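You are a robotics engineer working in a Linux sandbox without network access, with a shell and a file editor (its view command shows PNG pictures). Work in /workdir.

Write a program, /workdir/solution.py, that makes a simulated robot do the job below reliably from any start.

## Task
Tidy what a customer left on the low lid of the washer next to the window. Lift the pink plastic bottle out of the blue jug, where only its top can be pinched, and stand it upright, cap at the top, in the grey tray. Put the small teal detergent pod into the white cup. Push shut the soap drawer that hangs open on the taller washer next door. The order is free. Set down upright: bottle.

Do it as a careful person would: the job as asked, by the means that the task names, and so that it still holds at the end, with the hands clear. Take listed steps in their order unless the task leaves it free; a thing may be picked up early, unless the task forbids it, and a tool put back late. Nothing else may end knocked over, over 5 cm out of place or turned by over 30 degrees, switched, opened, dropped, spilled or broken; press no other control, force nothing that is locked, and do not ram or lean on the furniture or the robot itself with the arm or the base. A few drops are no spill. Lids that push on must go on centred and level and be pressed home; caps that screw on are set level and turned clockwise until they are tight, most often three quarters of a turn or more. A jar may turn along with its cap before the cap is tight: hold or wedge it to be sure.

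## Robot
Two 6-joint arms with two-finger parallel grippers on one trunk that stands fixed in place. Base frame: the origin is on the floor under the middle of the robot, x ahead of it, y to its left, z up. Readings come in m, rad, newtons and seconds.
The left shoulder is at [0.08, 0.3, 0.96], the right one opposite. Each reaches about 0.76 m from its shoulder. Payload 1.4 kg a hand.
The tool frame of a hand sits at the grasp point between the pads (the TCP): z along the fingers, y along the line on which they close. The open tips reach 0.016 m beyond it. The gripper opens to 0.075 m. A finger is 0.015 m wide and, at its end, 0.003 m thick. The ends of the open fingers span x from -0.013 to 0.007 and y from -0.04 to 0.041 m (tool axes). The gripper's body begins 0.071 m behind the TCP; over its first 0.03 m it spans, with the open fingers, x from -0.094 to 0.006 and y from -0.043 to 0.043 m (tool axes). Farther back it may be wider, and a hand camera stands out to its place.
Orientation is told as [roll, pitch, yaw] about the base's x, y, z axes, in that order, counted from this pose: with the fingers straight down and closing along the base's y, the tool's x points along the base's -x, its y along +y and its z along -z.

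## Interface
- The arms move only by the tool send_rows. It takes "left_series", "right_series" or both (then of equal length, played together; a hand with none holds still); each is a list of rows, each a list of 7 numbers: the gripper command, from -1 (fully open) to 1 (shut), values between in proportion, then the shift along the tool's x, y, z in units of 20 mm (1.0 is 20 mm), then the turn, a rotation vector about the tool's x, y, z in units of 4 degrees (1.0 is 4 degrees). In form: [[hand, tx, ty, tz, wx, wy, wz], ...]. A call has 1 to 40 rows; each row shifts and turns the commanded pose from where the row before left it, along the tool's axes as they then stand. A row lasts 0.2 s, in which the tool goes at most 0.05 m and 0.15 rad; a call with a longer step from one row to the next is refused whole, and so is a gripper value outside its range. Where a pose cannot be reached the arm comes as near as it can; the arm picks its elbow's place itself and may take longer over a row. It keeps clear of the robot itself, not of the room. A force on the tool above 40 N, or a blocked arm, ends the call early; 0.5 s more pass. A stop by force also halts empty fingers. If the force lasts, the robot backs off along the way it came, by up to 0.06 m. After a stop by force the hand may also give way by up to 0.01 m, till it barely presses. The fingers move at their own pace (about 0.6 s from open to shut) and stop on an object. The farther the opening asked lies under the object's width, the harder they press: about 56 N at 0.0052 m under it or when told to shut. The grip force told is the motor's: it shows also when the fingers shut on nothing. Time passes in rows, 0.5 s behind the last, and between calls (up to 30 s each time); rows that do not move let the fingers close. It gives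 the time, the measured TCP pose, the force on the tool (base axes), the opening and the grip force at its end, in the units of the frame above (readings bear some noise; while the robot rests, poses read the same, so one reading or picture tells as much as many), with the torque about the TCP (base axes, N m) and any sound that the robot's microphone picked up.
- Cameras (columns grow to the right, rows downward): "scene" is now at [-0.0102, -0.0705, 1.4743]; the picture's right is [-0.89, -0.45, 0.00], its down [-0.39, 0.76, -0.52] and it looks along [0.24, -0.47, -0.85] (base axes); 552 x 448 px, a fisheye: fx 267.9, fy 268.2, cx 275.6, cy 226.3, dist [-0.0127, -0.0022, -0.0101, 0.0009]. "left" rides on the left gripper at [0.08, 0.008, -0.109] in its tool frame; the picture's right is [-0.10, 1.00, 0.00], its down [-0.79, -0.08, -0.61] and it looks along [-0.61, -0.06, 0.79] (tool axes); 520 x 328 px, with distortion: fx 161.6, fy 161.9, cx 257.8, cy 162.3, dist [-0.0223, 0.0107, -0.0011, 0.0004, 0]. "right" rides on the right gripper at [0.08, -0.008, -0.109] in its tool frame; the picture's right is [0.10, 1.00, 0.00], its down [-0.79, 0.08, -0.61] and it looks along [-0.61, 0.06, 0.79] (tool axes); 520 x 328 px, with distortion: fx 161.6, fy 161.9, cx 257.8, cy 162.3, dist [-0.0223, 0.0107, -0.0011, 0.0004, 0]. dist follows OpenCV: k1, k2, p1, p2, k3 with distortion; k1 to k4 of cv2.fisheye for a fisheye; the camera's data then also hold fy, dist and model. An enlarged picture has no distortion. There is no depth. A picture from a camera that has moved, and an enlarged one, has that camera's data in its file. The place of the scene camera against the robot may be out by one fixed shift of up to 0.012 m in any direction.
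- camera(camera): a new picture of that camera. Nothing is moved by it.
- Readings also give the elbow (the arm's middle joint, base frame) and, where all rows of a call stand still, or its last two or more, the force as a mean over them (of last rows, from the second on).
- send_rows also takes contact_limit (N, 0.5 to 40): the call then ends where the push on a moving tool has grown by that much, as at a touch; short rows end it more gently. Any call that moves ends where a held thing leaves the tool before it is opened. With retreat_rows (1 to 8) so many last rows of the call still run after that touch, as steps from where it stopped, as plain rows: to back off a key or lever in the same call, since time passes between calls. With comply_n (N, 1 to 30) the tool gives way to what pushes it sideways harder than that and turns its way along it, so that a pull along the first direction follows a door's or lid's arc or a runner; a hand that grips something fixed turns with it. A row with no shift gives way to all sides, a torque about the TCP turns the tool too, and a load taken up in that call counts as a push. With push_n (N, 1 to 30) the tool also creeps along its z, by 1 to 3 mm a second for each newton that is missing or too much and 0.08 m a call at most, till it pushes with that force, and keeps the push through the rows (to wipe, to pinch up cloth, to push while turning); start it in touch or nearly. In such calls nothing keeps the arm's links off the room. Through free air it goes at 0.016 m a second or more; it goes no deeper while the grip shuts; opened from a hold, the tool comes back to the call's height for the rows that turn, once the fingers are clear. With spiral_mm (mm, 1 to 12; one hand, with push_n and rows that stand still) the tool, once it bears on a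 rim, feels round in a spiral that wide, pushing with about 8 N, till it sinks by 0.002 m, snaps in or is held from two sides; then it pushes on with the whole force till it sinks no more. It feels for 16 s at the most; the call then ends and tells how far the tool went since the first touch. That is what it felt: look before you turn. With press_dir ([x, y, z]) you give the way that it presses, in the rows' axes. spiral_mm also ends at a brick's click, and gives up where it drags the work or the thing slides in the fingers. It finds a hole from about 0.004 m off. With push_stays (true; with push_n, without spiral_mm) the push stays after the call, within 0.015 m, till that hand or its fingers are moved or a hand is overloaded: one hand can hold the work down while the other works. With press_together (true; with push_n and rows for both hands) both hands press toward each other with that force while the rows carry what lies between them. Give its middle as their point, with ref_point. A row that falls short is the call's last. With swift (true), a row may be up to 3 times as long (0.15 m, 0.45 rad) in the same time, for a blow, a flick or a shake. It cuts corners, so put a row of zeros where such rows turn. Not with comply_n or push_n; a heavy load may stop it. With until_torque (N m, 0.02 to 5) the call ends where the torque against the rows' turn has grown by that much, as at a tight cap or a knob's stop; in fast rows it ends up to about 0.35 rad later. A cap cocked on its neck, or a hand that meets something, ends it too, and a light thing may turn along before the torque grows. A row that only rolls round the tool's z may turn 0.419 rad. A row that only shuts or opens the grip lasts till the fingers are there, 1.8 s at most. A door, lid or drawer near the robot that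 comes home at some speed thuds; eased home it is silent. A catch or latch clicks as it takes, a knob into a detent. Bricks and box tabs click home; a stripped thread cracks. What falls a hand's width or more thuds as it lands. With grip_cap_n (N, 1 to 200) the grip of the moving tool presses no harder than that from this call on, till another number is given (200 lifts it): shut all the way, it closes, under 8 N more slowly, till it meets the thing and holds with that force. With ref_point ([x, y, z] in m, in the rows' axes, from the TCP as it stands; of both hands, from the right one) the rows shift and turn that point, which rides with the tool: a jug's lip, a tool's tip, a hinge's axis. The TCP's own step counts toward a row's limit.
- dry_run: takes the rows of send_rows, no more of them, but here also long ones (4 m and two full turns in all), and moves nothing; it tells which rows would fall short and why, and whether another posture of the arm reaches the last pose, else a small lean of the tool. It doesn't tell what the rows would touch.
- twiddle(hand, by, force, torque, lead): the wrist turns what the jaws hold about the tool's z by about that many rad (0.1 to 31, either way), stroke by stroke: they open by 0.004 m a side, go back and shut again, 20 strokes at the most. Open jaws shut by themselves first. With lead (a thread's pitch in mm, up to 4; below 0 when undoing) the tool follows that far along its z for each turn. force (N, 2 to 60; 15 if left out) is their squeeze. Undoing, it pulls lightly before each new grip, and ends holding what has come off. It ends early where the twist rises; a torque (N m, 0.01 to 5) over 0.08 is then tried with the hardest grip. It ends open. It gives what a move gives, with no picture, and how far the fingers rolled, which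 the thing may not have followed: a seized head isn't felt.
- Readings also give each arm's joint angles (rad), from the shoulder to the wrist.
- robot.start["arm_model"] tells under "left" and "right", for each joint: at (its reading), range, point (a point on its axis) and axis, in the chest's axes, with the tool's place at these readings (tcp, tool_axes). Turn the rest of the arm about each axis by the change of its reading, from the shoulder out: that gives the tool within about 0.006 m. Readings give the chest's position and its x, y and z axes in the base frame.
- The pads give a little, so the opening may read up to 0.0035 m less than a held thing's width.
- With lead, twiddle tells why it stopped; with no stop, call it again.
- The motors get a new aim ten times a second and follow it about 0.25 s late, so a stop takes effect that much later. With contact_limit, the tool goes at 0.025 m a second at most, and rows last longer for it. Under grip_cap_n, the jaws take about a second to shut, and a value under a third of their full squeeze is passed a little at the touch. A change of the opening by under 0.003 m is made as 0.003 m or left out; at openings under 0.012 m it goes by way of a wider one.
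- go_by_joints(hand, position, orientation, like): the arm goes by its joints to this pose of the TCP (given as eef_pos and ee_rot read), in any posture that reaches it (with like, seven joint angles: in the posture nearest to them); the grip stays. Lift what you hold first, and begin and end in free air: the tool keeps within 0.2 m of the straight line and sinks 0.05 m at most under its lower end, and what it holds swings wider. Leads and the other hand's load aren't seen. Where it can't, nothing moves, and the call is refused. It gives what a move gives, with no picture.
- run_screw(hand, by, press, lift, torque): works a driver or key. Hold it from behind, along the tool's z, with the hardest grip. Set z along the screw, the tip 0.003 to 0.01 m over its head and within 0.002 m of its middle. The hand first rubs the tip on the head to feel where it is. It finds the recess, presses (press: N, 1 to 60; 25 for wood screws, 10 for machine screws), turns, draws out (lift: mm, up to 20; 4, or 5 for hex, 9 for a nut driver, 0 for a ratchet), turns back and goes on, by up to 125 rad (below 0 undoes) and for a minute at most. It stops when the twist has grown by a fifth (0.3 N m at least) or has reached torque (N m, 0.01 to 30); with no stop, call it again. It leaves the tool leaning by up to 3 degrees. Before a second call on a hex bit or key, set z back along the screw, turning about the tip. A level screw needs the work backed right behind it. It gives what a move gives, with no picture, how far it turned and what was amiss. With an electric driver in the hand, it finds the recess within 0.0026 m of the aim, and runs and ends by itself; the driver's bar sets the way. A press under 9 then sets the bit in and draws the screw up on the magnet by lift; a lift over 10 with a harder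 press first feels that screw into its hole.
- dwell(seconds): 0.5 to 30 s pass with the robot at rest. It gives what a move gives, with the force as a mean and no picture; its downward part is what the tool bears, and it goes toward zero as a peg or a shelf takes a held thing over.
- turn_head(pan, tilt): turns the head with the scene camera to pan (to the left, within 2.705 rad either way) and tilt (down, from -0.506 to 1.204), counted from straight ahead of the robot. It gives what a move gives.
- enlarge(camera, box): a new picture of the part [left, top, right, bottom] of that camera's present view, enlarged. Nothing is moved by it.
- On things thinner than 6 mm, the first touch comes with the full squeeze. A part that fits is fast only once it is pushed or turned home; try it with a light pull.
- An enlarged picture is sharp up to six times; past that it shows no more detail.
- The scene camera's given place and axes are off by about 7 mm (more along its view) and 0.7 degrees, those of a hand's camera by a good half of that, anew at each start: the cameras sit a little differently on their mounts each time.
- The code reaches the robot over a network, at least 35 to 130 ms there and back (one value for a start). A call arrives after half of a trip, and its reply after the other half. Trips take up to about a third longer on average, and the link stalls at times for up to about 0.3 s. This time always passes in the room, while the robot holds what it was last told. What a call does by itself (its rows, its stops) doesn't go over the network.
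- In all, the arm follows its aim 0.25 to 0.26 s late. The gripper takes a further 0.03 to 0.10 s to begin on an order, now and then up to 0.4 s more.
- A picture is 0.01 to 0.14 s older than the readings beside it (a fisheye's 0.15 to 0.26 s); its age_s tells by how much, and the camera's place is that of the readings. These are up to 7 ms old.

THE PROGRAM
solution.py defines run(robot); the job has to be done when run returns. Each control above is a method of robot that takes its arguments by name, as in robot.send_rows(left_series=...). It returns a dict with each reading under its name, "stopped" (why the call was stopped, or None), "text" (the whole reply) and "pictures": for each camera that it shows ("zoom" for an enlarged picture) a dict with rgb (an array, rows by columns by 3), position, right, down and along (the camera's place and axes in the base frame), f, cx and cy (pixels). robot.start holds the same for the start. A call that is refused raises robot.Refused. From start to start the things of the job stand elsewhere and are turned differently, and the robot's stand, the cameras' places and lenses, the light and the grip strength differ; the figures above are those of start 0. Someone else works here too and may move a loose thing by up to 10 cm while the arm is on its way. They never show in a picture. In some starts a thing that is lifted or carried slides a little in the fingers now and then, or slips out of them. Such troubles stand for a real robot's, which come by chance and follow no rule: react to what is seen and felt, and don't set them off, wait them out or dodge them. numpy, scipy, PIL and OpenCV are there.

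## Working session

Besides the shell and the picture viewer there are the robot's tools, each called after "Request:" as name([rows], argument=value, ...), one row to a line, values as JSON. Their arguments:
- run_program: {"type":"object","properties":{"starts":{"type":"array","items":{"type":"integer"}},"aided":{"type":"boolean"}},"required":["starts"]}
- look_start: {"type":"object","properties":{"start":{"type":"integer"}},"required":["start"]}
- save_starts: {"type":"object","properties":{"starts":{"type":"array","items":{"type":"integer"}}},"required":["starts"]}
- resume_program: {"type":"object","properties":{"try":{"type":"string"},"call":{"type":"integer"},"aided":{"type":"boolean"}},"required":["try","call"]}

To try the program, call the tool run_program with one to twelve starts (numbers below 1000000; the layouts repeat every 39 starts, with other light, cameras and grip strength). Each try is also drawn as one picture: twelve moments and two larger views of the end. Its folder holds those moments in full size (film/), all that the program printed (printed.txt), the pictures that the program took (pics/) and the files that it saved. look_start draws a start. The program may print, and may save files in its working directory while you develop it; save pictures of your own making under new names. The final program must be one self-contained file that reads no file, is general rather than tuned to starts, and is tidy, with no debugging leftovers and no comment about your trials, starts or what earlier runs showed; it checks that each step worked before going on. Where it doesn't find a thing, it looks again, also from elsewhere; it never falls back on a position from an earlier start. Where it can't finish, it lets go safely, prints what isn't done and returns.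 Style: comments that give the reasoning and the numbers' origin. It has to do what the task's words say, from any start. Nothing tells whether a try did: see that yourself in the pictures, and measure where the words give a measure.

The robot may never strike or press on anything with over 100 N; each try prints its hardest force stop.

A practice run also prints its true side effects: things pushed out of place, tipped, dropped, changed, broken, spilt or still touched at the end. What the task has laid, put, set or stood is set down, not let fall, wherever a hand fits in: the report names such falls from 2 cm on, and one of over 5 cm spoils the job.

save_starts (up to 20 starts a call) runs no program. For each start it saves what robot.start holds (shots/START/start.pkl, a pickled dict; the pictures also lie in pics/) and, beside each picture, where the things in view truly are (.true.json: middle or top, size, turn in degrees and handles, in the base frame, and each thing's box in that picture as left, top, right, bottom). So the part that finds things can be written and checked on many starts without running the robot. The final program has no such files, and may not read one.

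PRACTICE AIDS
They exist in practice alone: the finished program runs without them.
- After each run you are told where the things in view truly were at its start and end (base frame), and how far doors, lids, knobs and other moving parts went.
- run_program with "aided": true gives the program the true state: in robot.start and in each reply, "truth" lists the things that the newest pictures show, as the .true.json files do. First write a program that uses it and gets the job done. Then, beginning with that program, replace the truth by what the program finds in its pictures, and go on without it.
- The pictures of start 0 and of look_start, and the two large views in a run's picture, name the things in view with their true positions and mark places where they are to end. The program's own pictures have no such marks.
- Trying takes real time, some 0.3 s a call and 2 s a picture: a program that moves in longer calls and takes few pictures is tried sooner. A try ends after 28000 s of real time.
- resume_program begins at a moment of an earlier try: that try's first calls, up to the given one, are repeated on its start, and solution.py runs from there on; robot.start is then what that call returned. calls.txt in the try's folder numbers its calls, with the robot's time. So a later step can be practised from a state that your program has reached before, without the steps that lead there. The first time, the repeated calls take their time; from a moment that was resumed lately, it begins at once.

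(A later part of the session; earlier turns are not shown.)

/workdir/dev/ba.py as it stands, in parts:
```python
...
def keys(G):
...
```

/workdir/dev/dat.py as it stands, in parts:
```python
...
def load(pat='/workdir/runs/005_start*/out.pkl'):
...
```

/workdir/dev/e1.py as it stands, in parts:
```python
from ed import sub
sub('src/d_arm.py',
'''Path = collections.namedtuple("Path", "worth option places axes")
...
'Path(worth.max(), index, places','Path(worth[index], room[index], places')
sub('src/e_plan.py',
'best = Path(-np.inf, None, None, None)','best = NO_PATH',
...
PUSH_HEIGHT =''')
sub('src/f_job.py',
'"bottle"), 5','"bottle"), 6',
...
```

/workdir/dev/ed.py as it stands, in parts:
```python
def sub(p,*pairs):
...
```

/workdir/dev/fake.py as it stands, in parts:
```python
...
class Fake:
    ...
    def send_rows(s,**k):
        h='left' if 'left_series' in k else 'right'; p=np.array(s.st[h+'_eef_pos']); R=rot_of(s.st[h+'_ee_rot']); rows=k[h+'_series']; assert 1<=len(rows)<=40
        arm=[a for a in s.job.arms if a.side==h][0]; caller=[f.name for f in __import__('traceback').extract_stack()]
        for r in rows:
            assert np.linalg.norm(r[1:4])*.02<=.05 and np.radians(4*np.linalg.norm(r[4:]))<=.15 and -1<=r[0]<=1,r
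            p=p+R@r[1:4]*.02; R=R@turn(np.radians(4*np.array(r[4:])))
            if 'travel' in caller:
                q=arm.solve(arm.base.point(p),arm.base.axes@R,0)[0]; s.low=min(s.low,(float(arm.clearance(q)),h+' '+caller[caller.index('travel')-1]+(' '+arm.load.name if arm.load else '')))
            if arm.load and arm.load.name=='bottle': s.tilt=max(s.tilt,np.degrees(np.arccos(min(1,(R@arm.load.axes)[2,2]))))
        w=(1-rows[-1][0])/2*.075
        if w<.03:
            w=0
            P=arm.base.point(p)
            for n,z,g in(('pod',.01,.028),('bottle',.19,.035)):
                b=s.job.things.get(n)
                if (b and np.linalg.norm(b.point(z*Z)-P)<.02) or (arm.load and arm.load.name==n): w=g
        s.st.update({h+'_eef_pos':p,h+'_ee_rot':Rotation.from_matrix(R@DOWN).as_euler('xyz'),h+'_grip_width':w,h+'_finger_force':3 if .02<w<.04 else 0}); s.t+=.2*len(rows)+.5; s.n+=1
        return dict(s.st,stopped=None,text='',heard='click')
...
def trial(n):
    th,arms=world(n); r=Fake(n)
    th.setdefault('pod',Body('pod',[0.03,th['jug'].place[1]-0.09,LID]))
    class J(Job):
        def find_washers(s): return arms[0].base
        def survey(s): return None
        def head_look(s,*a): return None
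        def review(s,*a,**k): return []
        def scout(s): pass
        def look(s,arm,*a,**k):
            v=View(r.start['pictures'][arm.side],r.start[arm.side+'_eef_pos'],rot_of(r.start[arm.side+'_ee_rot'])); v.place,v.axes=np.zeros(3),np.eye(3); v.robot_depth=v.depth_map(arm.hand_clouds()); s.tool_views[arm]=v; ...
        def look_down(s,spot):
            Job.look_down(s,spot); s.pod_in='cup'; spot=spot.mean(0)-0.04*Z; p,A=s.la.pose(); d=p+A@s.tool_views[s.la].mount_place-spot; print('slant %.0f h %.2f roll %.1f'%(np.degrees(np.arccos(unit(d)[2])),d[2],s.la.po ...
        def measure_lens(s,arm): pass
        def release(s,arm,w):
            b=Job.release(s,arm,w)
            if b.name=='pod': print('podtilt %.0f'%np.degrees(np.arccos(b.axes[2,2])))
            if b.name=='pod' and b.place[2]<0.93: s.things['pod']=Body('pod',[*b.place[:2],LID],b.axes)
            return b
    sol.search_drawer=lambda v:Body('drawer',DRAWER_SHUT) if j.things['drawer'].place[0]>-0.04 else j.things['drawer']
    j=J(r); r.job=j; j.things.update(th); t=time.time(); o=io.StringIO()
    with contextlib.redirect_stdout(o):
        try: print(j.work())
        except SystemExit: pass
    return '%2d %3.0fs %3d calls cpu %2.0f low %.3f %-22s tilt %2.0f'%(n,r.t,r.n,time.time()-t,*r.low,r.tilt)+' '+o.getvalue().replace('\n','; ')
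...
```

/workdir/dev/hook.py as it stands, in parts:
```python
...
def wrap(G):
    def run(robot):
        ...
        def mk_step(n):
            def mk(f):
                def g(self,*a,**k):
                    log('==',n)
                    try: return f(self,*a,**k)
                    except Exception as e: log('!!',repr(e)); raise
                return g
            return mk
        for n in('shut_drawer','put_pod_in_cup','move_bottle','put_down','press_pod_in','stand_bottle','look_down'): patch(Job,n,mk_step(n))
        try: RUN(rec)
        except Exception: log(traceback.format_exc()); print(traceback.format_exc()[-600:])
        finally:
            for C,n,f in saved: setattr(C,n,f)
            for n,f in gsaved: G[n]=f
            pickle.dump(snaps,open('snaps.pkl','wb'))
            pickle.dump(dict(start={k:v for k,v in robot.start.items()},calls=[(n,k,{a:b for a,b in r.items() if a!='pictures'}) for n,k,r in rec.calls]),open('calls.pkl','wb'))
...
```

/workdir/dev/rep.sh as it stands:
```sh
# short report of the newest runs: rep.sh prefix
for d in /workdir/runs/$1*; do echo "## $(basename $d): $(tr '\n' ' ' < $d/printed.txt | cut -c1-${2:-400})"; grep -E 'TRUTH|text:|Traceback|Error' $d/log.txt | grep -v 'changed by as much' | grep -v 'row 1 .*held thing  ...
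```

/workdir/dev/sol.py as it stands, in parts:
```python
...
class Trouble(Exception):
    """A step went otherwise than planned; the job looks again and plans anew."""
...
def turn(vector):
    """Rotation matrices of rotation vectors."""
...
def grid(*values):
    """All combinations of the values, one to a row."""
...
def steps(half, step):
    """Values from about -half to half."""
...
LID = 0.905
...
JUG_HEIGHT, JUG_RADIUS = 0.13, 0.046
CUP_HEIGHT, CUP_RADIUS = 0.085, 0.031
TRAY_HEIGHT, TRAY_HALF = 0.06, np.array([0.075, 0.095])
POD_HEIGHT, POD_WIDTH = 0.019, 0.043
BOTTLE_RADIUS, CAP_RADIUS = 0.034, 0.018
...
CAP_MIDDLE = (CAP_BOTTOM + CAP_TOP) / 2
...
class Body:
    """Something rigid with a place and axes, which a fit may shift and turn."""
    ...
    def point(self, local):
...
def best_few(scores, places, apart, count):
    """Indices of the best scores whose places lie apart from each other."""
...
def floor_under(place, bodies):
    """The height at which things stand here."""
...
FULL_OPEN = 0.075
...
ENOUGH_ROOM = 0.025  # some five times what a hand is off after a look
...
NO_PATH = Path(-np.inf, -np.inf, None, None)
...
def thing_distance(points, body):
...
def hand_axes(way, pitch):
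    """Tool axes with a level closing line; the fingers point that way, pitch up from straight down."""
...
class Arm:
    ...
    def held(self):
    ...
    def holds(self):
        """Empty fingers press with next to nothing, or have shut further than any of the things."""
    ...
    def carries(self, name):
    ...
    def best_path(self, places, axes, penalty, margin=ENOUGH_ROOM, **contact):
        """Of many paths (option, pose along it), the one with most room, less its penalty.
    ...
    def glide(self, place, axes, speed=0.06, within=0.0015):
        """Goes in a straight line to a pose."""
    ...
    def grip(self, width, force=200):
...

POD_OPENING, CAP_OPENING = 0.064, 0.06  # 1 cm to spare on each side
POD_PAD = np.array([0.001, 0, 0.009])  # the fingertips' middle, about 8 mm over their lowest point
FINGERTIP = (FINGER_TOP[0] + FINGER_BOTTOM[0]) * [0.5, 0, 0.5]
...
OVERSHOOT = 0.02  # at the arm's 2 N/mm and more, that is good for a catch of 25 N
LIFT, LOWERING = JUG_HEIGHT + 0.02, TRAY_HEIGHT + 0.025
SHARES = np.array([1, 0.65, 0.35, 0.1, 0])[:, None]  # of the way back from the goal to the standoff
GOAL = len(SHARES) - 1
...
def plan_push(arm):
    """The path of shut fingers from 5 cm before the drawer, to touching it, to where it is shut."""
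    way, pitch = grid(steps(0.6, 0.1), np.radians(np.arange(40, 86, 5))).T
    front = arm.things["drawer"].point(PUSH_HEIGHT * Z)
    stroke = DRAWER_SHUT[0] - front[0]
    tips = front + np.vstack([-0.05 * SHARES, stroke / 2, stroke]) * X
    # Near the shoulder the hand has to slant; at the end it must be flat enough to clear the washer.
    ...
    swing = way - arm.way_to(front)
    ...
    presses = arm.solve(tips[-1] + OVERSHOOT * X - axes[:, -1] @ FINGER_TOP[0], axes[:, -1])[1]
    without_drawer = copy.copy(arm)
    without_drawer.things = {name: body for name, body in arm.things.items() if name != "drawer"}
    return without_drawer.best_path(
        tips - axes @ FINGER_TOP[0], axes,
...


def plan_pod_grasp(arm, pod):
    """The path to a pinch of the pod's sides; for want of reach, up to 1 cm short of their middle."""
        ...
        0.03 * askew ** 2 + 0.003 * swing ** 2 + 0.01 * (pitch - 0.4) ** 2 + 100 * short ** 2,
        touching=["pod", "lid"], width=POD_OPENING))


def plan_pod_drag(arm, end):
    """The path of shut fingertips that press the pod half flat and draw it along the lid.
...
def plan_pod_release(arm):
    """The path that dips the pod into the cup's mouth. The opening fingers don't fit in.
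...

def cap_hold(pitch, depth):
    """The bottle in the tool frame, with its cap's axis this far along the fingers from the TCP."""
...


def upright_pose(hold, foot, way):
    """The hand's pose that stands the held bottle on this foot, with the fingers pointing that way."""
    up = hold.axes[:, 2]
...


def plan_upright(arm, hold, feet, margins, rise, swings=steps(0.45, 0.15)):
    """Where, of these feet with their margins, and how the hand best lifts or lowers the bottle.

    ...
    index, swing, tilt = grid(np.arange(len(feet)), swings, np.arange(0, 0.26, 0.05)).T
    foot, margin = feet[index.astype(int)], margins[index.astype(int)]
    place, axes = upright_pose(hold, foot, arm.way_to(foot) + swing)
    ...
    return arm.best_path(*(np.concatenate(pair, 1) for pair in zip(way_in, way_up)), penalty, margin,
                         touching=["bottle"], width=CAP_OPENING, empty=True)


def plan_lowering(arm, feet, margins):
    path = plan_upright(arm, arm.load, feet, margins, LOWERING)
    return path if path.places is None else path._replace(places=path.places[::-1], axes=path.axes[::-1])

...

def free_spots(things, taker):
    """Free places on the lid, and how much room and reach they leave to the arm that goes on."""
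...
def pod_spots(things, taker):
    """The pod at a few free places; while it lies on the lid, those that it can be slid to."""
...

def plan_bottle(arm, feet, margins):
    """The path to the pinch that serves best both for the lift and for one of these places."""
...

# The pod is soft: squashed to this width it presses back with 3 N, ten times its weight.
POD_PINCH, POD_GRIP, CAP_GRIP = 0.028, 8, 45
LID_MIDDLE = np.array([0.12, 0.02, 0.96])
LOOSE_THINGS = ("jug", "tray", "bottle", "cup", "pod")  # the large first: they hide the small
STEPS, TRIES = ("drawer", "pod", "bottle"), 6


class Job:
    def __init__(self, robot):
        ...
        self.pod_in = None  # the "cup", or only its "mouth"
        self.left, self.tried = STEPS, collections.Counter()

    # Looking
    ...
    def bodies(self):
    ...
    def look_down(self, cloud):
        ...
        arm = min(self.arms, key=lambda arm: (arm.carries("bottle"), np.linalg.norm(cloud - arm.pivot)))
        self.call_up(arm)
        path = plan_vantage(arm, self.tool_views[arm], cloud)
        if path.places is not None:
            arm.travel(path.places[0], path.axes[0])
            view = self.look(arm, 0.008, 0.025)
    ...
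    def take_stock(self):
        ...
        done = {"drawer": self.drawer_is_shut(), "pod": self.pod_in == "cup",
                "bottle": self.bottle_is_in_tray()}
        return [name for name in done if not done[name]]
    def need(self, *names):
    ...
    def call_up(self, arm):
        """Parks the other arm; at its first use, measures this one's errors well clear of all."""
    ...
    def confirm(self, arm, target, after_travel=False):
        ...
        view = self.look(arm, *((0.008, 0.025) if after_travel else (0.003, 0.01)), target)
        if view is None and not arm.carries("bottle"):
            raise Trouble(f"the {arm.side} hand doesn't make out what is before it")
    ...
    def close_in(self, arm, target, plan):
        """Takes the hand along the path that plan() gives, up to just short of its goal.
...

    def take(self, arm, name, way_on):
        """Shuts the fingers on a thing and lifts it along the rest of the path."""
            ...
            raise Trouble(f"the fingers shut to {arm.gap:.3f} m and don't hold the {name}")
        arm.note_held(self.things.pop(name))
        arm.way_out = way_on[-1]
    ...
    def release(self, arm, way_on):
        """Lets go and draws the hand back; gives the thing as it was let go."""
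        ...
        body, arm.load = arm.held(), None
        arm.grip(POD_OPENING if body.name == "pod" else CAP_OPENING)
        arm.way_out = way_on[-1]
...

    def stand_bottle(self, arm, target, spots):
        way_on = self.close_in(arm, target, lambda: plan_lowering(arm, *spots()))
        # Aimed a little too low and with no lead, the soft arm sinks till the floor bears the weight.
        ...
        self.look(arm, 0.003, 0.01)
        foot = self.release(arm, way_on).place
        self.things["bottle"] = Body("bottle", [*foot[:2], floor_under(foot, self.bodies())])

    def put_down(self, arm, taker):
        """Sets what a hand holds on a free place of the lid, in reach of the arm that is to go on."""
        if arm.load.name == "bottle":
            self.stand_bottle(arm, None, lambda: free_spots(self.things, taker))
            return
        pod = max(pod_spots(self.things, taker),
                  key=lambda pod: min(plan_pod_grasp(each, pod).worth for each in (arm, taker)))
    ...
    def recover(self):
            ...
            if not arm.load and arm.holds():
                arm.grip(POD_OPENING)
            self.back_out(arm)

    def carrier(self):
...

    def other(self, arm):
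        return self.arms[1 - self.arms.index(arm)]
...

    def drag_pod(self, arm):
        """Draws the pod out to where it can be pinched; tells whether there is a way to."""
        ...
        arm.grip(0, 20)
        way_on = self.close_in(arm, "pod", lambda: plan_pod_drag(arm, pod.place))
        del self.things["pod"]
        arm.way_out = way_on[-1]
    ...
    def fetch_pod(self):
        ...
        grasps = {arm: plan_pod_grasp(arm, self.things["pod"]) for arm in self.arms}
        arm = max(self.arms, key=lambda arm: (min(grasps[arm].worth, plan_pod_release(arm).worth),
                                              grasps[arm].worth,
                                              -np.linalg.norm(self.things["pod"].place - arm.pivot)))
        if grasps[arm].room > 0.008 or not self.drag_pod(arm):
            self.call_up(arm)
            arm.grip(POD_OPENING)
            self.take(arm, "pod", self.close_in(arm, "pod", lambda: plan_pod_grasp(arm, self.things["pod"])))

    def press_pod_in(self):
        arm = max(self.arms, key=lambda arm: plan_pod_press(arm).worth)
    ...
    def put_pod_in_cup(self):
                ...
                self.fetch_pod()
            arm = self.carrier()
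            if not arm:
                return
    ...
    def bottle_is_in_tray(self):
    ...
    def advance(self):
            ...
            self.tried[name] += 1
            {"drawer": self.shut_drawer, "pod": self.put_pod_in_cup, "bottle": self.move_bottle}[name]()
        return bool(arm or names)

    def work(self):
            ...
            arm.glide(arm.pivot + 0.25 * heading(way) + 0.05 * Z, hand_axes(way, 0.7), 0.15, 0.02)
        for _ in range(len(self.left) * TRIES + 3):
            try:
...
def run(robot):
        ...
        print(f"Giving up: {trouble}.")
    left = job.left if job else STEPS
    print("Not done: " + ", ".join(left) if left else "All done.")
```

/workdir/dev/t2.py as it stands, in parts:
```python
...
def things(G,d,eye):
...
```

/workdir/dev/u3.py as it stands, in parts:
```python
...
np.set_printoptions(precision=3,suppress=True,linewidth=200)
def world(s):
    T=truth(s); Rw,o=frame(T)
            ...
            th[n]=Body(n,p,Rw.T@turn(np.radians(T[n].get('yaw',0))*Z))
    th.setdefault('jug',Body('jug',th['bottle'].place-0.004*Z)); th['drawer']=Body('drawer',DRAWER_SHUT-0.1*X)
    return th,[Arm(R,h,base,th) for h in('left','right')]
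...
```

```bash
cd /workdir/dev; cp -r src src_016; cat > e2.py <<'EOF'
from ed import sub
sub('src/d_arm.py',
'''    # Shape
''','''    def supposing(self, **changes):
        """The arm as it would be if these things stood elsewhere, or (None) were gone."""
        arm = copy.copy(self)
        arm.things = {name: body for name, body in {**self.things, **changes}.items() if body}
        return arm

    # Shape
''')
sub('src/e_plan.py',
'''POD_OPENING, CAP_OPENING = 0.064, 0.06  # 1 cm to spare on each side
''','''# The fingers come in with up to 1 cm to spare on each side, shut to a width or a force (N), and
# then stand no wider than the thing. The soft pod, squashed to 28 mm, presses back with 3 N, ten
# times its weight; the thin cup takes little more. The full bottle hangs by friction on its cap.
Pinch = collections.namedtuple("Pinch", "opening shut force widest")
PINCHES = {"pod": Pinch(0.064, 0.028, 8, POD_WIDTH), "cup": Pinch(FULL_OPEN, 0.05, 5, 0.065),
           "bottle": Pinch(0.06, 0, 45, 0.04)}
# What is carried upright: the height of the pinch, and how far it goes straight up and down.
Carry = collections.namedtuple("Carry", "height lift lowering")
CARRIES = {"cup": Carry(CUP_HEIGHT - 0.018, 0.03, 0.03),
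           "bottle": Carry(CAP_MIDDLE, JUG_HEIGHT + 0.02, TRAY_HEIGHT + 0.025)}
''',
'''LIFT, LOWERING = JUG_HEIGHT + 0.02, TRAY_HEIGHT + 0.025
''','',
'''    without_drawer = copy.copy(arm)
    without_drawer.things = {name: body for name, body in arm.things.items() if name != "drawer"}
    return without_drawer.best_path(''','''    return arm.supposing(drawer=None).best_path(''',
'width=POD_OPENING','width=PINCHES["pod"].opening',
('def cap_hold','def upright_pose'),'''def upright_hold(name, pitch, depth):
    """A thing in the tool frame, with its axis this far along the fingers from the TCP."""
    axes = hand_axes(0.0, pitch).T
    # The middle of the finger's face, which narrows toward its tip.
    pad = np.array([np.interp(depth, [-0.004, 0.009], [-0.005, 0]), 0, depth])
    return Body(name, pad - CARRIES[name].height * axes[:, 2], axes)


''',
'stands the held bottle on','stands the held thing on',
('def plan_upright','    foot, margin = feet['),'''def plan_upright(arm, hold, feet, margins, rise):
    """Where, of these feet with their margins, and how the hand best lifts or lowers a thing.

    The path has the empty hand's way in, and then the foot's way straight up. The top may tilt
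    toward the robot meanwhile; 0.25 rad leave the bottle free in the jug's wider mouth.
    """
    # Always taken straight from the shoulder, the cup comes back turned as it was.
    swings = [0] if hold.name == "cup" else steps(0.45, 0.15)
    index, swing, tilt = grid(np.arange(len(feet)), swings, np.arange(0, 0.26, 0.05)).T
''',
'touching=["bottle"], width=CAP_OPENING, empty=True)','touching=[hold.name], width=PINCHES[hold.name].opening, empty=True)',
'feet, margins, LOWERING)\n','feet, margins, CARRIES[arm.load.name].lowering)\n',
('def free_spots',None),'''def free_spots(things, taker, near=None):
    """Free places on the lid, and how much room and reach they leave to the arm that goes on."""
    feet = grid(np.arange(0.04, 0.2, 0.015), steps(0.285, 0.015), [LID])
    margins = 0.76 - np.linalg.norm((feet - taker.pivot)[:, :2], axis=1)
    if near is not None:
        feet = near + grid(steps(0.015, 0.005), steps(0.015, 0.005), [0])
        margins = ENOUGH_ROOM - 0.6 * np.linalg.norm(feet - near, axis=1)
    for body in things.values():
        margins = np.minimum(margins, thing_distance(feet + 0.02 * Z, body) - BOTTLE_RADIUS)
    return feet[margins > 0.005], margins[margins > 0.005]


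def other_places(arm, thing):
    """A thing at a dozen free places, near ones first; a lying pod only where it can be slid to."""
    others = arm.supposing(**{thing.name: None}).things
    feet, margins = free_spots(others, arm)
    merits = np.minimum(margins, 0.05) - 0.2 * np.linalg.norm(feet - thing.place, axis=1)
    if thing is arm.things.get("pod"):
        lines = np.linspace(thing.place, feet, 20) + POD_HEIGHT / 2 * Z
        gaps = np.min([thing_distance(lines, body) for body in others.values()], 0)
        merits[gaps.min(0) < np.minimum(gaps[0] - 0.002, 0.035)] = -np.inf
    return [Body(thing.name, feet[index]) for index in best_few(merits, feet, 0.04, 12)]


def plan_lift(arm, name, feet, margins):
    """The path to the pinch that serves best both for the lift and for one of these places."""
    foot, carry, best = arm.things[name].place, CARRIES[name], NO_PATH
    # Deep in the fingers a thing is held best; their very tips reach 12 mm farther.
    pitch, depth = grid(np.radians(np.arange(54, 115, 4)), [-0.004, 0.002, 0.008]).T
    penalty = 0.004 * (pitch - 1.2) ** 2 + 70 * (depth + 0.004) ** 2
    for index in np.argsort(penalty):
        hold = upright_hold(name, pitch[index], depth[index])
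        if len(feet) and ENOUGH_ROOM - penalty[index] > best.worth:
            path = plan_upright(arm, hold, foot[None], np.ones(1), carry.lift)
            if path.worth - penalty[index] > best.worth:
                worth = min(path.worth, plan_upright(arm, hold, feet, margins, carry.lowering).worth)
                best = max(best, path._replace(worth=worth - penalty[index]), key=lambda p: p.worth)
    return best


''')
sub('src/f_job.py',
('# The pod is soft: squashed','LID_MIDDLE ='),'',
'''STEPS, TRIES = ("drawer", "pod", "bottle"), 6
''','''STEPS = {"drawer": "push the drawer shut", "pod": "put the pod into the cup",
         "cup": "put the cup back in its place", "bottle": "stand the bottle in the tray"}
TRIES = 6
''',
'''        self.left, self.tried = STEPS, collections.Counter()
''','''        self.cup_home = None  # where it stood, once it has been set aside
        self.left, self.tried = [name for name in STEPS if name != "cup"], collections.Counter()
''',
'''"bottle": self.bottle_is_in_tray()}''','''"cup": self.cup_is_home(), "bottle": self.bottle_is_in_tray()}''',
'if view is None and not arm.carries("bottle"):','if view is None and target and not arm.carries("bottle"):',
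('    def take(self','        arm.note_held'),'''    def take(self, arm, name, plan):
        """Pinches a thing by the path that plan() gives, and lifts it along the rest of that."""
        pinch = PINCHES[name]
        self.call_up(arm)
        arm.grip(pinch.opening)
        way_on = self.close_in(arm, name, plan)
        arm.glide(*way_on[0])
        arm.grip(pinch.shut, pinch.force)
        if not arm.holds() or arm.gap > pinch.widest:
            raise Trouble(f"the fingers shut to {arm.gap:.3f} m and don't hold the {name}")
''',
'arm.grip(POD_OPENING if body.name == "pod" else CAP_OPENING)','arm.grip(PINCHES[body.name].opening)',
'def stand_bottle(self, arm, target, spots):\n','def stand(self, arm, target, spots):\n        """Stands what the hand carries upright on the best of the places that spots() gives."""\n',
'''        foot = self.release(arm, way_on).place
        self.things["bottle"] = Body("bottle", [*foot[:2], floor_under(foot, self.bodies())])
''','''        body = self.release(arm, way_on)
        self.things[body.name] = Body(body.name, [*body.place[:2], floor_under(body.place, self.bodies())])
''',
'''        if arm.load.name == "bottle":
            self.stand_bottle(''','''        if not arm.carries("pod"):
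            self.stand(''',
'pod_spots(self.things, taker),','other_places(taker, arm.held()),',
'''                arm.grip(POD_OPENING)
            self.back_out''','''                arm.grip(min(arm.gap + 0.025, FULL_OPEN))
            self.back_out''',
('    def drag_pod','        self.call_up(arm)\n        arm.grip(0, 20)\n        way_on'),'''    def make_way(self, arm, room):
        """Draws the pod out or sets the cup aside, if its pinch then has more than this room."""
        pod, cup = self.things["pod"], self.things["cup"]

        def room_with(moved):
            then = arm.supposing(**{moved.name: moved})
            after = min(plan_pod_grasp(then, then.things["pod"]).room, plan_pod_release(then).room, 0.015)
            if after <= room:
                return after
            return min(after, plan_pod_drag(arm, moved.place).room if moved.name == "pod"
                       else plan_lift(arm, "cup", moved.place[None], np.ones(1)).worth)

        best = None
        for moved in other_places(arm, pod) + other_places(arm, cup):
            gained = room_with(moved)
            if gained > room + 0.002:
                room, best = gained, moved
        if best and best.name == "pod":
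            self.drag_pod(arm, best.place)
        elif best:
            self.cup_home = cup.place if self.cup_home is None else self.cup_home
            self.move_cup(best.place)
        return best is not None

    def cup_is_home(self):
        return self.cup_home is None or ("cup" in self.things and
                                         np.linalg.norm(self.things["cup"].place - self.cup_home) < 0.03)

    def move_cup(self, place):
        def spots():
            return free_spots(arm.supposing(cup=None).things, arm, place)

        arm = self.carrier() or self.nearest(place)
        if not arm.load:
            self.need("cup")
            self.take(arm, "cup", lambda: plan_lift(arm, "cup", *spots()))
        self.call_up(arm)
        self.stand(arm, None, spots)

    def drag_pod(self, arm, place):
''',
'plan_pod_drag(arm, pod.place))\n        del','plan_pod_drag(arm, place))\n        del',
'''        arm.grip(POD_OPENING)
        return True
''','''        arm.grip(PINCHES["pod"].opening)
''',
('''        arm = max(self.arms, key=lambda arm: (min(grasps''','    def press_pod_in'),'''        arm = max(self.arms, key=lambda arm: (min(grasps[arm].worth, plan_pod_release(arm).worth),
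                                              arm is self.nearest(self.things["pod"].place)))
        if grasps[arm].room > 0.008 or not self.make_way(arm, grasps[arm].room):
            self.take(arm, "pod", lambda: plan_pod_grasp(arm, self.things["pod"]))

''',
'arm.grip(POD_OPENING)','arm.grip(PINCHES["pod"].opening)',
'''    def other(self, arm):''','''    def nearest(self, place):
        return min(self.arms, key=lambda arm: np.linalg.norm(place - arm.pivot))

    def other(self, arm):''',
'plan_bottle(arm, ','plan_lift(arm, "bottle", ',
'''        self.call_up(arm)
        arm.grip(CAP_OPENING)
        self.take(arm, "bottle", self.close_in(arm, "bottle", lambda: plan_lift(arm, "bottle", *spots())))
''','''        self.take(arm, "bottle", lambda: plan_lift(arm, "bottle", *spots()))
''',
'self.stand_bottle(','self.stand(',
'''        arm = self.carrier()
        if arm and arm.load.name not in names:''','''        if "pod" in names and "cup" in names:
            names.remove("cup")
        arm = self.carrier()
        if arm and arm.load.name not in names:''',
'''"pod": self.put_pod_in_cup, "bottle": self.move_bottle}[name]()''','''"pod": self.put_pod_in_cup,
             "cup": lambda: self.move_cup(self.cup_home), "bottle": self.move_bottle}[name]()''',
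'range(len(self.left) * TRIES + 3)','range(len(STEPS) * TRIES + 3)',
'''    left = job.left if job else STEPS
    print("Not done: " + ", ".join(left) if left else "All done.")''','''    left = job.left if job else STEPS.keys() - {"cup"}
    print("Not done: " + "; ".join(STEPS[name] for name in left) if left else "All done.")''')
sub('hook.py',"'stand_bottle'","'stand','make_way','drag_pod','move_cup'")
sub('u3.py',"    th.setdefault('jug'","""    if s in PODS: th['pod']=Body('pod',base.point([*PODS[s][:2],LID]),base.axes@turn(np.radians(PODS[s][2])*Z))
    th.setdefault('jug'""","def world(s):","PODS={14:(0.679,-0.388,-145),30:(0.682,-0.469,26),31:(0.611,-0.359,-161)}\ndef world(s):")
sub('fake.py',"if w<.03:\n            w=0","if w<.051:\n            w=0","(('pod',.01,.028),","(('pod',.01,.028),('cup',.067,.058),","3 if .02<w<.04 else 0","3 if .02<w<.059 else 0",
"    sol.search_drawer=","""        def drag_pod(s,arm,p):
            print('drag',np.round(100*(p-s.things['pod'].place)[:2])); Job.drag_pod(s,arm,p); s.things['pod']=Body('pod',p)
        def move_cup(s,p):
            print('cup',np.round(100*(p-s.things['cup'].place)[:2]) if 'cup' in s.things else p); Job.move_cup(s,p)
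    sol.search_drawer=""")
EOF
python e2.py; python build.py dev; grep -n "POD_OPENING\|CAP_OPENING\|LOWERING\|plan_bottle" sol.py; OMP_NUM_THREADS=1 python -W ignore fake.py 4 8 11 14 30 31 35
```

```text
 4 145s  66 calls cpu  9 low 0.019 right park             tilt  3 drag [-1. -6.]; podtilt 40; slant 11 h 0.26 roll -1.8; None; 
 8 171s  89 calls cpu 11 low 0.025 right close_in bottle  tilt  6 cup [ 1. -7.]; podtilt 40; slant 13 h 0.27 roll -1.8; cup [-1.  7.]; None; 
11 143s  66 calls cpu  7 low 0.024 left close_in          tilt  6 drag [-9.  0.]; podtilt 45; slant 17 h 0.32 roll -1.8; None; 
14 174s  89 calls cpu 12 low 0.025 right close_in bottle  tilt  9 cup [1. 7.]; podtilt 40; slant 3 h 0.28 roll -1.8; cup [-1. -7.]; None; 
30 140s  66 calls cpu  9 low 0.014 right park             tilt  6 drag [-2. -4.]; podtilt 37; slant 20 h 0.29 roll -1.2; None; 
31 120s  53 calls cpu  5 low 0.026 right close_in bottle  tilt 11 podtilt 48; slant 17 h 0.28 roll -1.8; None; 
35 141s  66 calls cpu  8 low 0.024 left close_in          tilt  8 drag [-9. -2.]; podtilt 38; slant 18 h 0.30 roll -1.8; None; 
```

Request:
run_program(starts=[53,47,43,1], aided=true)

```text
start 53: the program ran to its end; ended at 318 s after 238 calls; force stops 0; side effects: none; picture: runs/017_start53/film.png
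truly, at the start (base frame, m): opened softener bottle middle [0.676, -0.202, 1.008], turned -89.0 degrees; counter catch tray middle [0.73, 0.072, 0.935], turned 174.0 degrees; dosing cup middle [0.59, -0.379, 0.948], turned 84.0 degrees; washer 3 soap drawer middle [0.492, 0.276, 0.794], slid to 0.1 (shut 0.0, open 0.15); washer 3 stop key middle [0.54, 0.404, 0.934], slid to -0.0 (shut 0.0, open 0.003); washer 3 start key middle [0.539, 0.454, 0.934], slid to -0.0 (shut 0.0, open 0.003); washer 4 soap drawer middle [0.607, -0.412, 0.794], slid to 0.0 (shut 0.0, open 0.15); wringer drip jug middle [0.676, -0.202, 0.97], turned -89.0 degrees; washer 3 rinse key middle [0.535, 0.579, 0.927], slid to -0.0 (shut 0.0, open 0.003); lid middle [0.676, -0.202, 1.099], turned -89.0 degrees; washer 4 door middle [0.552, -0.143, 0.572], turned to 0.0 degrees (shut 0.0, open 92.0); washer 3 door middle [0.536, 0.547, 0.572], turned to 0.0 degrees (shut 0.0, open 112.0)
truly, at the end (base frame, m): opened softener bottle middle [0.717, 0.042, 1.008], turned -70.0 degrees; counter catch tray middle [0.73, 0.072, 0.935], turned 174.0 degrees; detergent pod middle [0.585, -0.38, 0.93]; dosing cup middle [0.586, -0.38, 0.948], turned 84.0 degrees; washer 3 soap drawer middle [0.592, 0.278, 0.794], slid to -0.0 (shut 0.0, open 0.15); washer 3 start key middle [0.539, 0.454, 0.934], slid to -0.0 (shut 0.0, open 0.003); washer 3 stop key middle [0.54, 0.404, 0.934], slid to -0.0 (shut 0.0, open 0.003); washer 3 rinse key middle [0.535, 0.579, 0.927], slid to -0.0 (shut 0.0, open 0.003); washer 3 cold key middle [0.539, 0.613, 0.959], slid to -0.0 (shut 0.0, open 0.003); washer 3 quick key middle [0.534, 0.613, 0.927], slid to -0.0 (shut 0.0, open 0.003); washer 3 warm key middle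 [0.539, 0.647, 0.959], slid to -0.0 (shut 0.0, open 0.003); washer 3 gentle key middle [0.533, 0.647, 0.927], slid to -0.0 (shut 0.0, open 0.003); washer 3 hot key middle [0.538, 0.681, 0.959], slid to -0.0 (shut 0.0, open 0.003); washer 3 normal key middle [0.533, 0.681, 0.927], slid to -0.0 (shut 0.0, open 0.003); washer 4 soap drawer middle [0.607, -0.412, 0.794], slid to 0.0 (shut 0.0, open 0.15); wringer drip jug middle [0.673, -0.202, 0.97], turned -89.0 degrees
truly, parts that move: washer 3 soap drawer slides from 0 (shut) to 150 (open) mm: 100 at the start, -0 to 100 on the way, -0 at the end; washer 3 stop key slides from 0 (shut) to 3 (open) mm: -0 at the start, -0 to -0 on the way, -0 at the end; washer 3 start key slides from 0 (shut) to 3 (open) mm: -0 at the start, -0 to -0 on the way, -0 at the end; washer 4 soap drawer slides from 0 (shut) to 150 (open) mm: 0 at the start, 0 to 0 on the way, 0 at the end; washer 3 rinse key slides from 0 (shut) to 3 (open) mm: -0 at the start, -0 to -0 on the way, -0 at the end; washer 4 door turns from 0 (shut) to 92 (open) degrees: 0 at the start, 0 to 0 on the way, 0 at the end; washer 3 door turns from 0 (shut) to 112 (open) degrees: 0 at the start, 0 to 0 on the way, 0 at the end; washer 3 cold key slides from 0 (shut) to 3 (open) mm: -0 at the start, -0 to -0 on the way, -0 at the end
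All done.

start 47: the program ran to its end; ended at 296 s after 226 calls; force stops 0; side effects: none; picture: runs/017_start47/film.png
truly, at the start (base frame, m): opened softener bottle middle [0.689, -0.235, 1.008], turned -96.0 degrees; counter catch tray middle [0.66, -0.033, 0.935], turned -99.0 degrees; dosing cup middle [0.576, -0.399, 0.948], turned -34.0 degrees; washer 3 soap drawer middle [0.556, 0.154, 0.794], slid to 0.1 (shut 0.0, open 0.15); washer 3 start key middle [0.626, 0.325, 0.934], slid to -0.0 (shut 0.0, open 0.003); washer 3 rinse key middle [0.638, 0.449, 0.927], slid to -0.0 (shut 0.0, open 0.003); washer 3 quick key middle [0.642, 0.483, 0.927], slid to -0.0 (shut 0.0, open 0.003); wringer drip jug middle [0.689, -0.235, 0.97], turned -96.0 degrees; washer 3 cold key middle [0.647, 0.482, 0.959], slid to -0.0 (shut 0.0, open 0.003); washer 4 soap drawer middle [0.582, -0.543, 0.794], slid to 0.0 (shut 0.0, open 0.15); washer 3 gentle key middle [0.645, 0.517, 0.927], slid to -0.0 (shut 0.0, open 0.003); washer 3 warm key middle [0.651, 0.516, 0.959], slid to -0.0 (shut 0.0, open 0.003); washer 3 normal key middle [0.649, 0.551, 0.927], slid to -0.0 (shut 0.0, open 0.003); washer 4 door middle [0.562, -0.269, 0.572], turned to 0.0 degrees (shut 0.0, open 92.0); washer 3 hot key middle [0.654, 0.55, 0.959], slid to -0.0 (shut 0.0, open 0.003); lid middle [0.689, -0.235, 1.099], turned -96.0 degrees
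truly, at the end (base frame, m): opened softener bottle middle [0.648, -0.026, 1.008], turned -77.0 degrees; counter catch tray middle [0.66, -0.033, 0.935], turned -99.0 degrees; dosing cup middle [0.572, -0.401, 0.948], turned -36.0 degrees; washer 3 soap drawer middle [0.656, 0.143, 0.794], slid to -0.0 (shut 0.0, open 0.15); washer 3 start key middle [0.626, 0.325, 0.934], slid to -0.0 (shut 0.0, open 0.003); washer 3 stop key middle [0.621, 0.275, 0.934], slid to -0.0 (shut 0.0, open 0.003); washer 3 rinse key middle [0.638, 0.449, 0.927], slid to -0.0 (shut 0.0, open 0.003); washer 3 cold key middle [0.647, 0.482, 0.959], slid to -0.0 (shut 0.0, open 0.003); washer 3 quick key middle [0.642, 0.483, 0.927], slid to -0.0 (shut 0.0, open 0.003); washer 3 warm key middle [0.651, 0.516, 0.959], slid to -0.0 (shut 0.0, open 0.003); washer 3 gentle key middle [0.645, 0.517, 0.927], slid to -0.0 (shut 0.0, open 0.003); washer 3 hot key middle [0.654, 0.55, 0.959], slid to -0.0 (shut 0.0, open 0.003); washer 3 normal key middle [0.649, 0.551, 0.927], slid to -0.0 (shut 0.0, open 0.003); washer 4 soap drawer middle [0.582, -0.543, 0.794], slid to 0.0 (shut 0.0, open 0.15)
truly, parts that move: washer 3 soap drawer slides from 0 (shut) to 150 (open) mm: 100 at the start, -0 to 100 on the way, -0 at the end; washer 3 start key slides from 0 (shut) to 3 (open) mm: -0 at the start, -0 to -0 on the way, -0 at the end; washer 3 rinse key slides from 0 (shut) to 3 (open) mm: -0 at the start, -0 to -0 on the way, -0 at the end; washer 3 quick key slides from 0 (shut) to 3 (open) mm: -0 at the start, -0 to -0 on the way, -0 at the end; washer 3 cold key slides from 0 (shut) to 3 (open) mm: -0 at the start, -0 to -0 on the way, -0 at the end; washer 4 soap drawer slides from 0 (shut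) to 150 (open) mm: 0 at the start, 0 to 0 on the way, 0 at the end; washer 3 gentle key slides from 0 (shut) to 3 (open) mm: -0 at the start, -0 to -0 on the way, -0 at the end; washer 3 warm key slides from 0 (shut) to 3 (open) mm: -0 at the start, -0 to -0 on the way, -0 at the end
All done.

start 43: the program ran to its end; ended at 353 s after 247 calls; force stops 0; side effects: none; picture: runs/017_start43/film.png
truly, at the start (base frame, m): opened softener bottle middle [0.683, -0.226, 1.008], turned -91.0 degrees; counter catch tray middle [0.725, -0.028, 0.935], turned 144.0 degrees; detergent pod middle [0.694, -0.337, 0.914], turned 52.0 degrees; dosing cup middle [0.578, -0.312, 0.948], turned 107.0 degrees; washer 3 soap drawer middle [0.517, 0.266, 0.794], slid to 0.1 (shut 0.0, open 0.15); washer 3 stop key middle [0.57, 0.393, 0.934], slid to -0.0 (shut 0.0, open 0.003); washer 3 start key middle [0.571, 0.443, 0.934], slid to -0.0 (shut 0.0, open 0.003); washer 4 soap drawer middle [0.606, -0.425, 0.794], slid to 0.0 (shut 0.0, open 0.15); wringer drip jug middle [0.683, -0.226, 0.97], turned -91.0 degrees; washer 3 rinse key middle [0.571, 0.568, 0.927], slid to -0.0 (shut 0.0, open 0.003); lid middle [0.683, -0.226, 1.099], turned -91.0 degrees; washer 4 door middle [0.561, -0.154, 0.572], turned to 0.0 degrees (shut 0.0, open 92.0); washer 3 door middle [0.572, 0.536, 0.572], turned to 0.0 degrees (shut 0.0, open 112.0)
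truly, at the end (base frame, m): opened softener bottle middle [0.713, -0.047, 1.008], turned -76.0 degrees; counter catch tray middle [0.725, -0.028, 0.935], turned 144.0 degrees; dosing cup middle [0.578, -0.311, 0.948], turned 105.0 degrees; washer 3 soap drawer middle [0.617, 0.265, 0.794], slid to -0.0 (shut 0.0, open 0.15); washer 3 start key middle [0.571, 0.443, 0.934], slid to -0.0 (shut 0.0, open 0.003); washer 3 stop key middle [0.57, 0.393, 0.934], slid to -0.0 (shut 0.0, open 0.003); washer 3 rinse key middle [0.571, 0.568, 0.927], slid to -0.0 (shut 0.0, open 0.003); washer 3 cold key middle [0.577, 0.602, 0.959], slid to -0.0 (shut 0.0, open 0.003); washer 3 quick key middle [0.572, 0.602, 0.927], slid to -0.0 (shut 0.0, open 0.003); washer 3 warm key middle [0.578, 0.636, 0.959], slid to -0.0 (shut 0.0, open 0.003); washer 3 gentle key middle [0.572, 0.636, 0.927], slid to -0.0 (shut 0.0, open 0.003); washer 4 soap drawer middle [0.606, -0.425, 0.794], slid to 0.0 (shut 0.0, open 0.15); washer 3 hot key middle [0.578, 0.67, 0.959], slid to -0.0 (shut 0.0, open 0.003); washer 3 normal key middle [0.573, 0.67, 0.927], slid to -0.0 (shut 0.0, open 0.003); wringer drip jug middle [0.682, -0.226, 0.97], turned -91.0 degrees
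truly, parts that move: washer 3 soap drawer slides from 0 (shut) to 150 (open) mm: 100 at the start, -0 to 100 on the way, -0 at the end; washer 3 stop key slides from 0 (shut) to 3 (open) mm: -0 at the start, -0 to -0 on the way, -0 at the end; washer 3 start key slides from 0 (shut) to 3 (open) mm: -0 at the start, -0 to -0 on the way, -0 at the end; washer 4 soap drawer slides from 0 (shut) to 150 (open) mm: 0 at the start, 0 to 0 on the way, 0 at the end; washer 3 rinse key slides from 0 (shut) to 3 (open) mm: -0 at the start, -0 to -0 on the way, -0 at the end; washer 4 door turns from 0 (shut) to 92 (open) degrees: 0 at the start, 0 to 0 on the way, 0 at the end; washer 3 door turns from 0 (shut) to 112 (open) degrees: 0 at the start, 0 to 0 on the way, 0 at the end; washer 3 cold key slides from 0 (shut) to 3 (open) mm: -0 at the start, -0 to -0 on the way, -0 at the end
All done.

start 1: the program ran to its end; ended at 384 s after 251 calls; force stops 0; side effects: none; picture: runs/017_start1/film.png
truly, at the start (base frame, m): opened softener bottle middle [0.429, -0.603, 1.008], turned -131.0 degrees; counter catch tray middle [0.58, -0.476, 0.935], turned -156.0 degrees; dosing cup middle [0.261, -0.68, 0.948], turned 46.0 degrees; washer 3 soap drawer middle [0.592, -0.155, 0.794], slid to 0.1 (shut 0.0, open 0.15); washer 4 soap drawer middle [0.21, -0.738, 0.794], slid to 0.0 (shut 0.0, open 0.15); wringer drip jug middle [0.429, -0.603, 0.97], turned -131.0 degrees; lid middle [0.429, -0.603, 1.099], turned -131.0 degrees; washer 4 door middle [0.352, -0.503, 0.572], turned to 0.0 degrees (shut 0.0, open 92.0)
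truly, at the end (base frame, m): opened softener bottle middle [0.587, -0.493, 1.008], turned -112.0 degrees; counter catch tray middle [0.58, -0.476, 0.935], turned -156.0 degrees; dosing cup middle [0.261, -0.685, 0.948], turned 55.0 degrees; washer 3 soap drawer middle [0.667, -0.221, 0.794], slid to 0.0 (shut 0.0, open 0.15); washer 4 soap drawer middle [0.21, -0.738, 0.794], slid to 0.0 (shut 0.0, open 0.15); wringer drip jug middle [0.428, -0.602, 0.97], turned -131.0 degrees
truly, parts that move: washer 3 soap drawer slides from 0 (shut) to 150 (open) mm: 100 at the start, -0 to 100 on the way, 0 at the end; washer 4 soap drawer slides from 0 (shut) to 150 (open) mm: 0 at the start, 0 to 0 on the way, 0 at the end; washer 4 door turns from 0 (shut) to 92 (open) degrees: 0 at the start, 0 to 0 on the way, 0 at the end; washer 3 stop key slides from 0 (shut) to 3 (open) mm: -0 at the start, -0 to -0 on the way, -0 at the end; washer 3 start key slides from 0 (shut) to 3 (open) mm: -0 at the start, -0 to -0 on the way, -0 at the end; washer 3 rinse key slides from 0 (shut) to 3 (open) mm: -0 at the start, -0 to -0 on the way, -0 at the end; washer 3 gentle key slides from 0 (shut) to 3 (open) mm: -0 at the start, -0 to -0 on the way, -0 at the end; washer 3 door turns from 0 (shut) to 112 (open) degrees: 0 at the start, 0 to 0 on the way, 0 at the end
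Looking again: the fingers shut to 0.051 m and don't hold the cup.
All done.
```

```bash
cd /workdir/dev; bash rep.sh 017 400 5
```

```text
## 017_start1: Looking again: the fingers shut to 0.051 m and don't hold the cup. All done. 
 41 95.6 TRUTH cup [-32. -60. 0.] 0
 62 118.2 TRUTH cup [0. 1. 5.] 1
 63 119.0 TRUTH cup [ 0. 1. 10.] 1
 64 120.1 TRUTH cup [ 0. -1. 11.] 1
 65 121.1 TRUTH cup [-13. 20. 8.] 0
## 017_start43: All done. 
## 017_start47: All done. 
 59 100.3 TRUTH cup [-5. 1. 0.] 0
 60 101.4 TRUTH cup [4. 0. 7.] 0
 61 102.2 TRUTH cup [0. 0. 8.] 1
 62 103.1 TRUTH cup [ 0. 0. 14.] 1
 63 104.1 TRUTH cup [ 9. -64. 18.] 3
## 017_start53: All done. 
 50 93.8 TRUTH cup [2. 0. 4.] 0
 53 96.2 TRUTH cup [0. 0. 7.] 0
 55 97.7 TRUTH cup [ 1. -1. 4.] 0
 56 98.5 TRUTH cup [ 0. 1. 10.] 1
 57 99.4 TRUTH cup [ 8. 68. 17.] 2
```

```bash
cd /workdir/runs/017_start1; grep -nE '==|!!|search |TRUTH|grip' log.txt | sed 's/  */ /g' | cut -c1-130 | grep -v 'TRUTH cup \[ *-\?[0-9]\. *-\?[0-9]\. ' | head -50; echo; awk '$1>=36 && $1<=50' log.txt | sed 's/  */ /g' | cut -c1-230
```

```text
6: 8 13.5 search jug ok 0.73 [ 0.122 -0.023 0.905]
7: 8 13.5 search tray ok 0.90 [0.152 0.171 0.905]
8: 8 13.5 search cup ok 0.68 [ 0.047 -0.191 0.905]
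10: 8 13.5 search pod ok 0.95 [ 0.124 -0.175 0.905]
12: 8 13.5 == shut_drawer
13: 9 17.6 grip left n1 at [-0.582 0.568 1.009] p40 b1.98 err lead [0 0 1] F [0. 1. 1.] gap 0.0752 0.1
18: 14 32.6 grip left n1 at [-0.298 0.231 1.051] p40 b0.91 err lead [ 0 -1 -4] F [-1. -0. -0.] gap 0.0008 0.1
37: 35 74.3 == put_pod_in_cup
38: 35 74.3 == make_way
39: 35 74.3 == move_cup
40: 36 86.8 grip right n1 at [-0.244 -0.263 1.012] p41 b1.97 err lead [-1 1 -2] F [-1. 0. -1.] gap 0.0752 0.2
45: 40 95.6 grip right n1 at [-0.081 0.004 1.053] p41 b1.75 err lead [1 1 0] F [-1. -2. -3.] gap 0.0752 0.0
46: 41 95.6 TRUTH cup [-32. -60. 0.] 0
51: 44 99.4 search cup ok 0.63 [ 0.067 -0.261 0.905]
63: 59 116.6 grip right n1 at [ 0.07 -0.264 0.969] p71 b2.01 err lead [ 1 1 -3] F [-2. 2. -0.] gap 0.0592 7.6
71: 64 121.1 == stand
72: 65 121.1 TRUTH cup [-13. 20. 8.] 0
90: 76 131.3 grip right n1 at [ 0.044 -0.259 0.972] p71 b2.11 err lead [-2 1 -7] F [-1. -1. 1.] gap 0.0752 0.0
95: 80 138.5 == move_bottle
96: 81 140.0 grip right n1 at [-0.222 -0.255 1.012] p40 b1.98 err lead [-1 1 1] F [-0. 0. -2.] gap 0.06 0.0
108: 96 157.8 grip right n1 at [ 0.124 -0.023 1.092] p70 b1.64 err lead [ 1 0 -4] F [1. 0. 1.] gap 0.0348 40.1
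109: 97 157.8 TRUTH jug [-7. 6. 0.] 0
118:109 170.3 == stand
136:125 191.7 grip right n1 at [0.17 0.165 1.092] p70 b1.29 err lead [ 0 0 -3] F [3. 1. 3.] gap 0.0596 0.1
141:132 204.8 == put_pod_in_cup
142:133 206.2 grip right n1 at [-0.219 -0.256 1.01 ] p40 b1.98 err lead [-2 4 -5] F [-0. -1. 1.] gap 0.0636 0.1
155:150 227.6 grip right n1 at [ 0.122 -0.174 0.924] p24 b0.89 err lead [0 0 0] F [1. 0. 0.] gap 0.0264 3.3
171:168 247.5 grip right n1 at [ 0.034 -0.254 1.005] p72 b2.09 err lead [ 0 -1 -2] F [1. 0. 2.] gap 0.0644 0.0
174:171 251.0 == look_down
181:175 261.8 == move_cup
182:176 263.0 grip right n1 at [-0.22 -0.252 1.009] p40 b1.97 err lead [ 0 -1 0] F [ 2. -0. 1.] gap 0.0752 0.0
187:180 266.9 search cup ok 0.58 [ 0.218 -0.214 0.905]
195:192 281.3 search cup NONE 0.28 [ 0.24 -0.239 0.905]
199:195 284.8 search cup NONE 0.27 [ 0.174 -0.204 0.905]
201:197 289.6 grip right n1 at [ 0.216 -0.214 0.972] p66 b1.39 err lead [ 0 0 -3] F [-4. 1. 0.] gap 0.0512 0.2
202:197 289.6 !! Trouble("the fingers shut to 0.051 m and don't hold the cup")
205:200 297.4 search cup NONE 0.20 [ 0.042 -0.262 0.905]
207:200 297.4 == look_down
211:202 305.0 search cup NONE 0.35 [ 0.043 -0.259 0.905]
212:203 305.0 search cup NONE 0.12 [0.189 0.044 0.905]
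214:203 305.0 == look_down
218:207 317.0 search cup NONE 0.16 [ 0.047 -0.071 0.905]
219:208 317.0 search cup NONE 0.25 [ 0.043 -0.261 0.905]
221:208 317.0 == look_down
225:212 331.2 search cup NONE 0.14 [0.05 0.26 0.905]
226:213 331.2 search tray NONE 0.57 [0.124 0.217 0.905]
227:213 331.2 search cup ok 0.56 [ 0.041 -0.261 0.905]
229:213 331.2 == move_cup
230:214 336.2 grip right n1 at [0.131 0.23 1.181] p54 b0.68 err lead [-1 3 -1] F [1. 1. 2.] gap 0.0752 0.0
241:226 355.0 search jug NONE 0.30 [ 0.115 -0.029 0.905]

 36 86.8 grip right n1 at [-0.244 -0.263 1.012] p41 b1.97 err lead [-1 1 -2] F [-1. 0. -1.] gap 0.0752 0.2
 37 90.7 travel right n1 at [-0.098 -0.011 1.06 ] p43 b1.75 err [-0.7 -1. -0.3] lead [1 1 0] F [-1. -1. -2.] gap 0.0752 0.0
 38 90.7 lens right [ 0.0075 0.001 -0.0067]
 39 90.7 look right (0.015, 0.05) 0.80 d [16.6 15.1 -6.7] [-1.4 2.1 1.3] off [ 0.5 2.2 -0. 2.1 1.1 1.6] [13 8 3]
 39 90.7 #9 right draw 100/50 open -0; jug 67/97 e[-2 1 0]; tray 92/81 e[-1 0 0]; bott 22/71 e[-2 1 0]; cup 100/59 e[-2 2 0]; pod 85/89 e[0 0 0]; wash 49/95
 40 95.6 grip right n1 at [-0.081 0.004 1.053] p41 b1.75 err lead [1 1 0] F [-1. -2. -3.] gap 0.0752 0.0
 41 95.6 TRUTH cup [-32. -60. 0.] 0
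 42 99.4 travel right n2 at [-0.027 -0.164 1.017] p58 b2.06 err [-0.1 -0.7 -1.6] lead [-2 0 -4] F [ 1. -0. 3.] gap 0.0752 0.0
 43 99.4 #10 head draw 100/69 open -0; jug 83/99 e[-2 1 0]; tray 100/88 e[-1 0 0]; bott 31/68 e[-2 1 0]; wash 50/91
 44 99.4 look right (0.008, 0.025, 'cup') 0.82 d [ 3.6 4.5 -0.8] [-0.2 0.3 -0.2] off [ 1.1 1.6 -0.1 2.4 0.9 1.7] [19 8 1]
 44 99.4 #11 right jug 97/91 e[-2 1 0]; tray 46/84 e[-1 0 0]; bott 21/64 e[-2 1 0]; cup 100/17 e[-19 71 0]; pod 52/76 e[0 0 0]; wash 16/97
 44 99.4 search cup ok 0.63 [ 0.067 -0.261 0.905]
 46 103.0 travel right n2 at [-0.007 -0.225 0.997] p70 b2.23 err [-0.6 -1.9 0.5] lead [-3 0 -7] F [1. 0. 2.] gap 0.0752 0.1
 47 103.0 #12 head draw 100/67 open -0; jug 83/96 e[-2 1 0]; tray 100/90 e[-1 0 0]; bott 31/70 e[-2 1 0]; pod 78/93 e[0 0 0]; wash 50/92
 48 103.0 look right (0.008, 0.025, 'cup') 0.83 d [ 2.2 -1. -0.4] [-0.1 0.2 -0.1] off [ 1.1 1.5 -0.4 2.6 0.9 1.6] [21 7 0]
 48 103.0 #13 right jug 47/100 e[-2 1 0]; bott 29/77 e[-2 1 0]; cup 100/71 e[1 0 0]; pod 100/80 e[0 0 0]; wash 17/91
```

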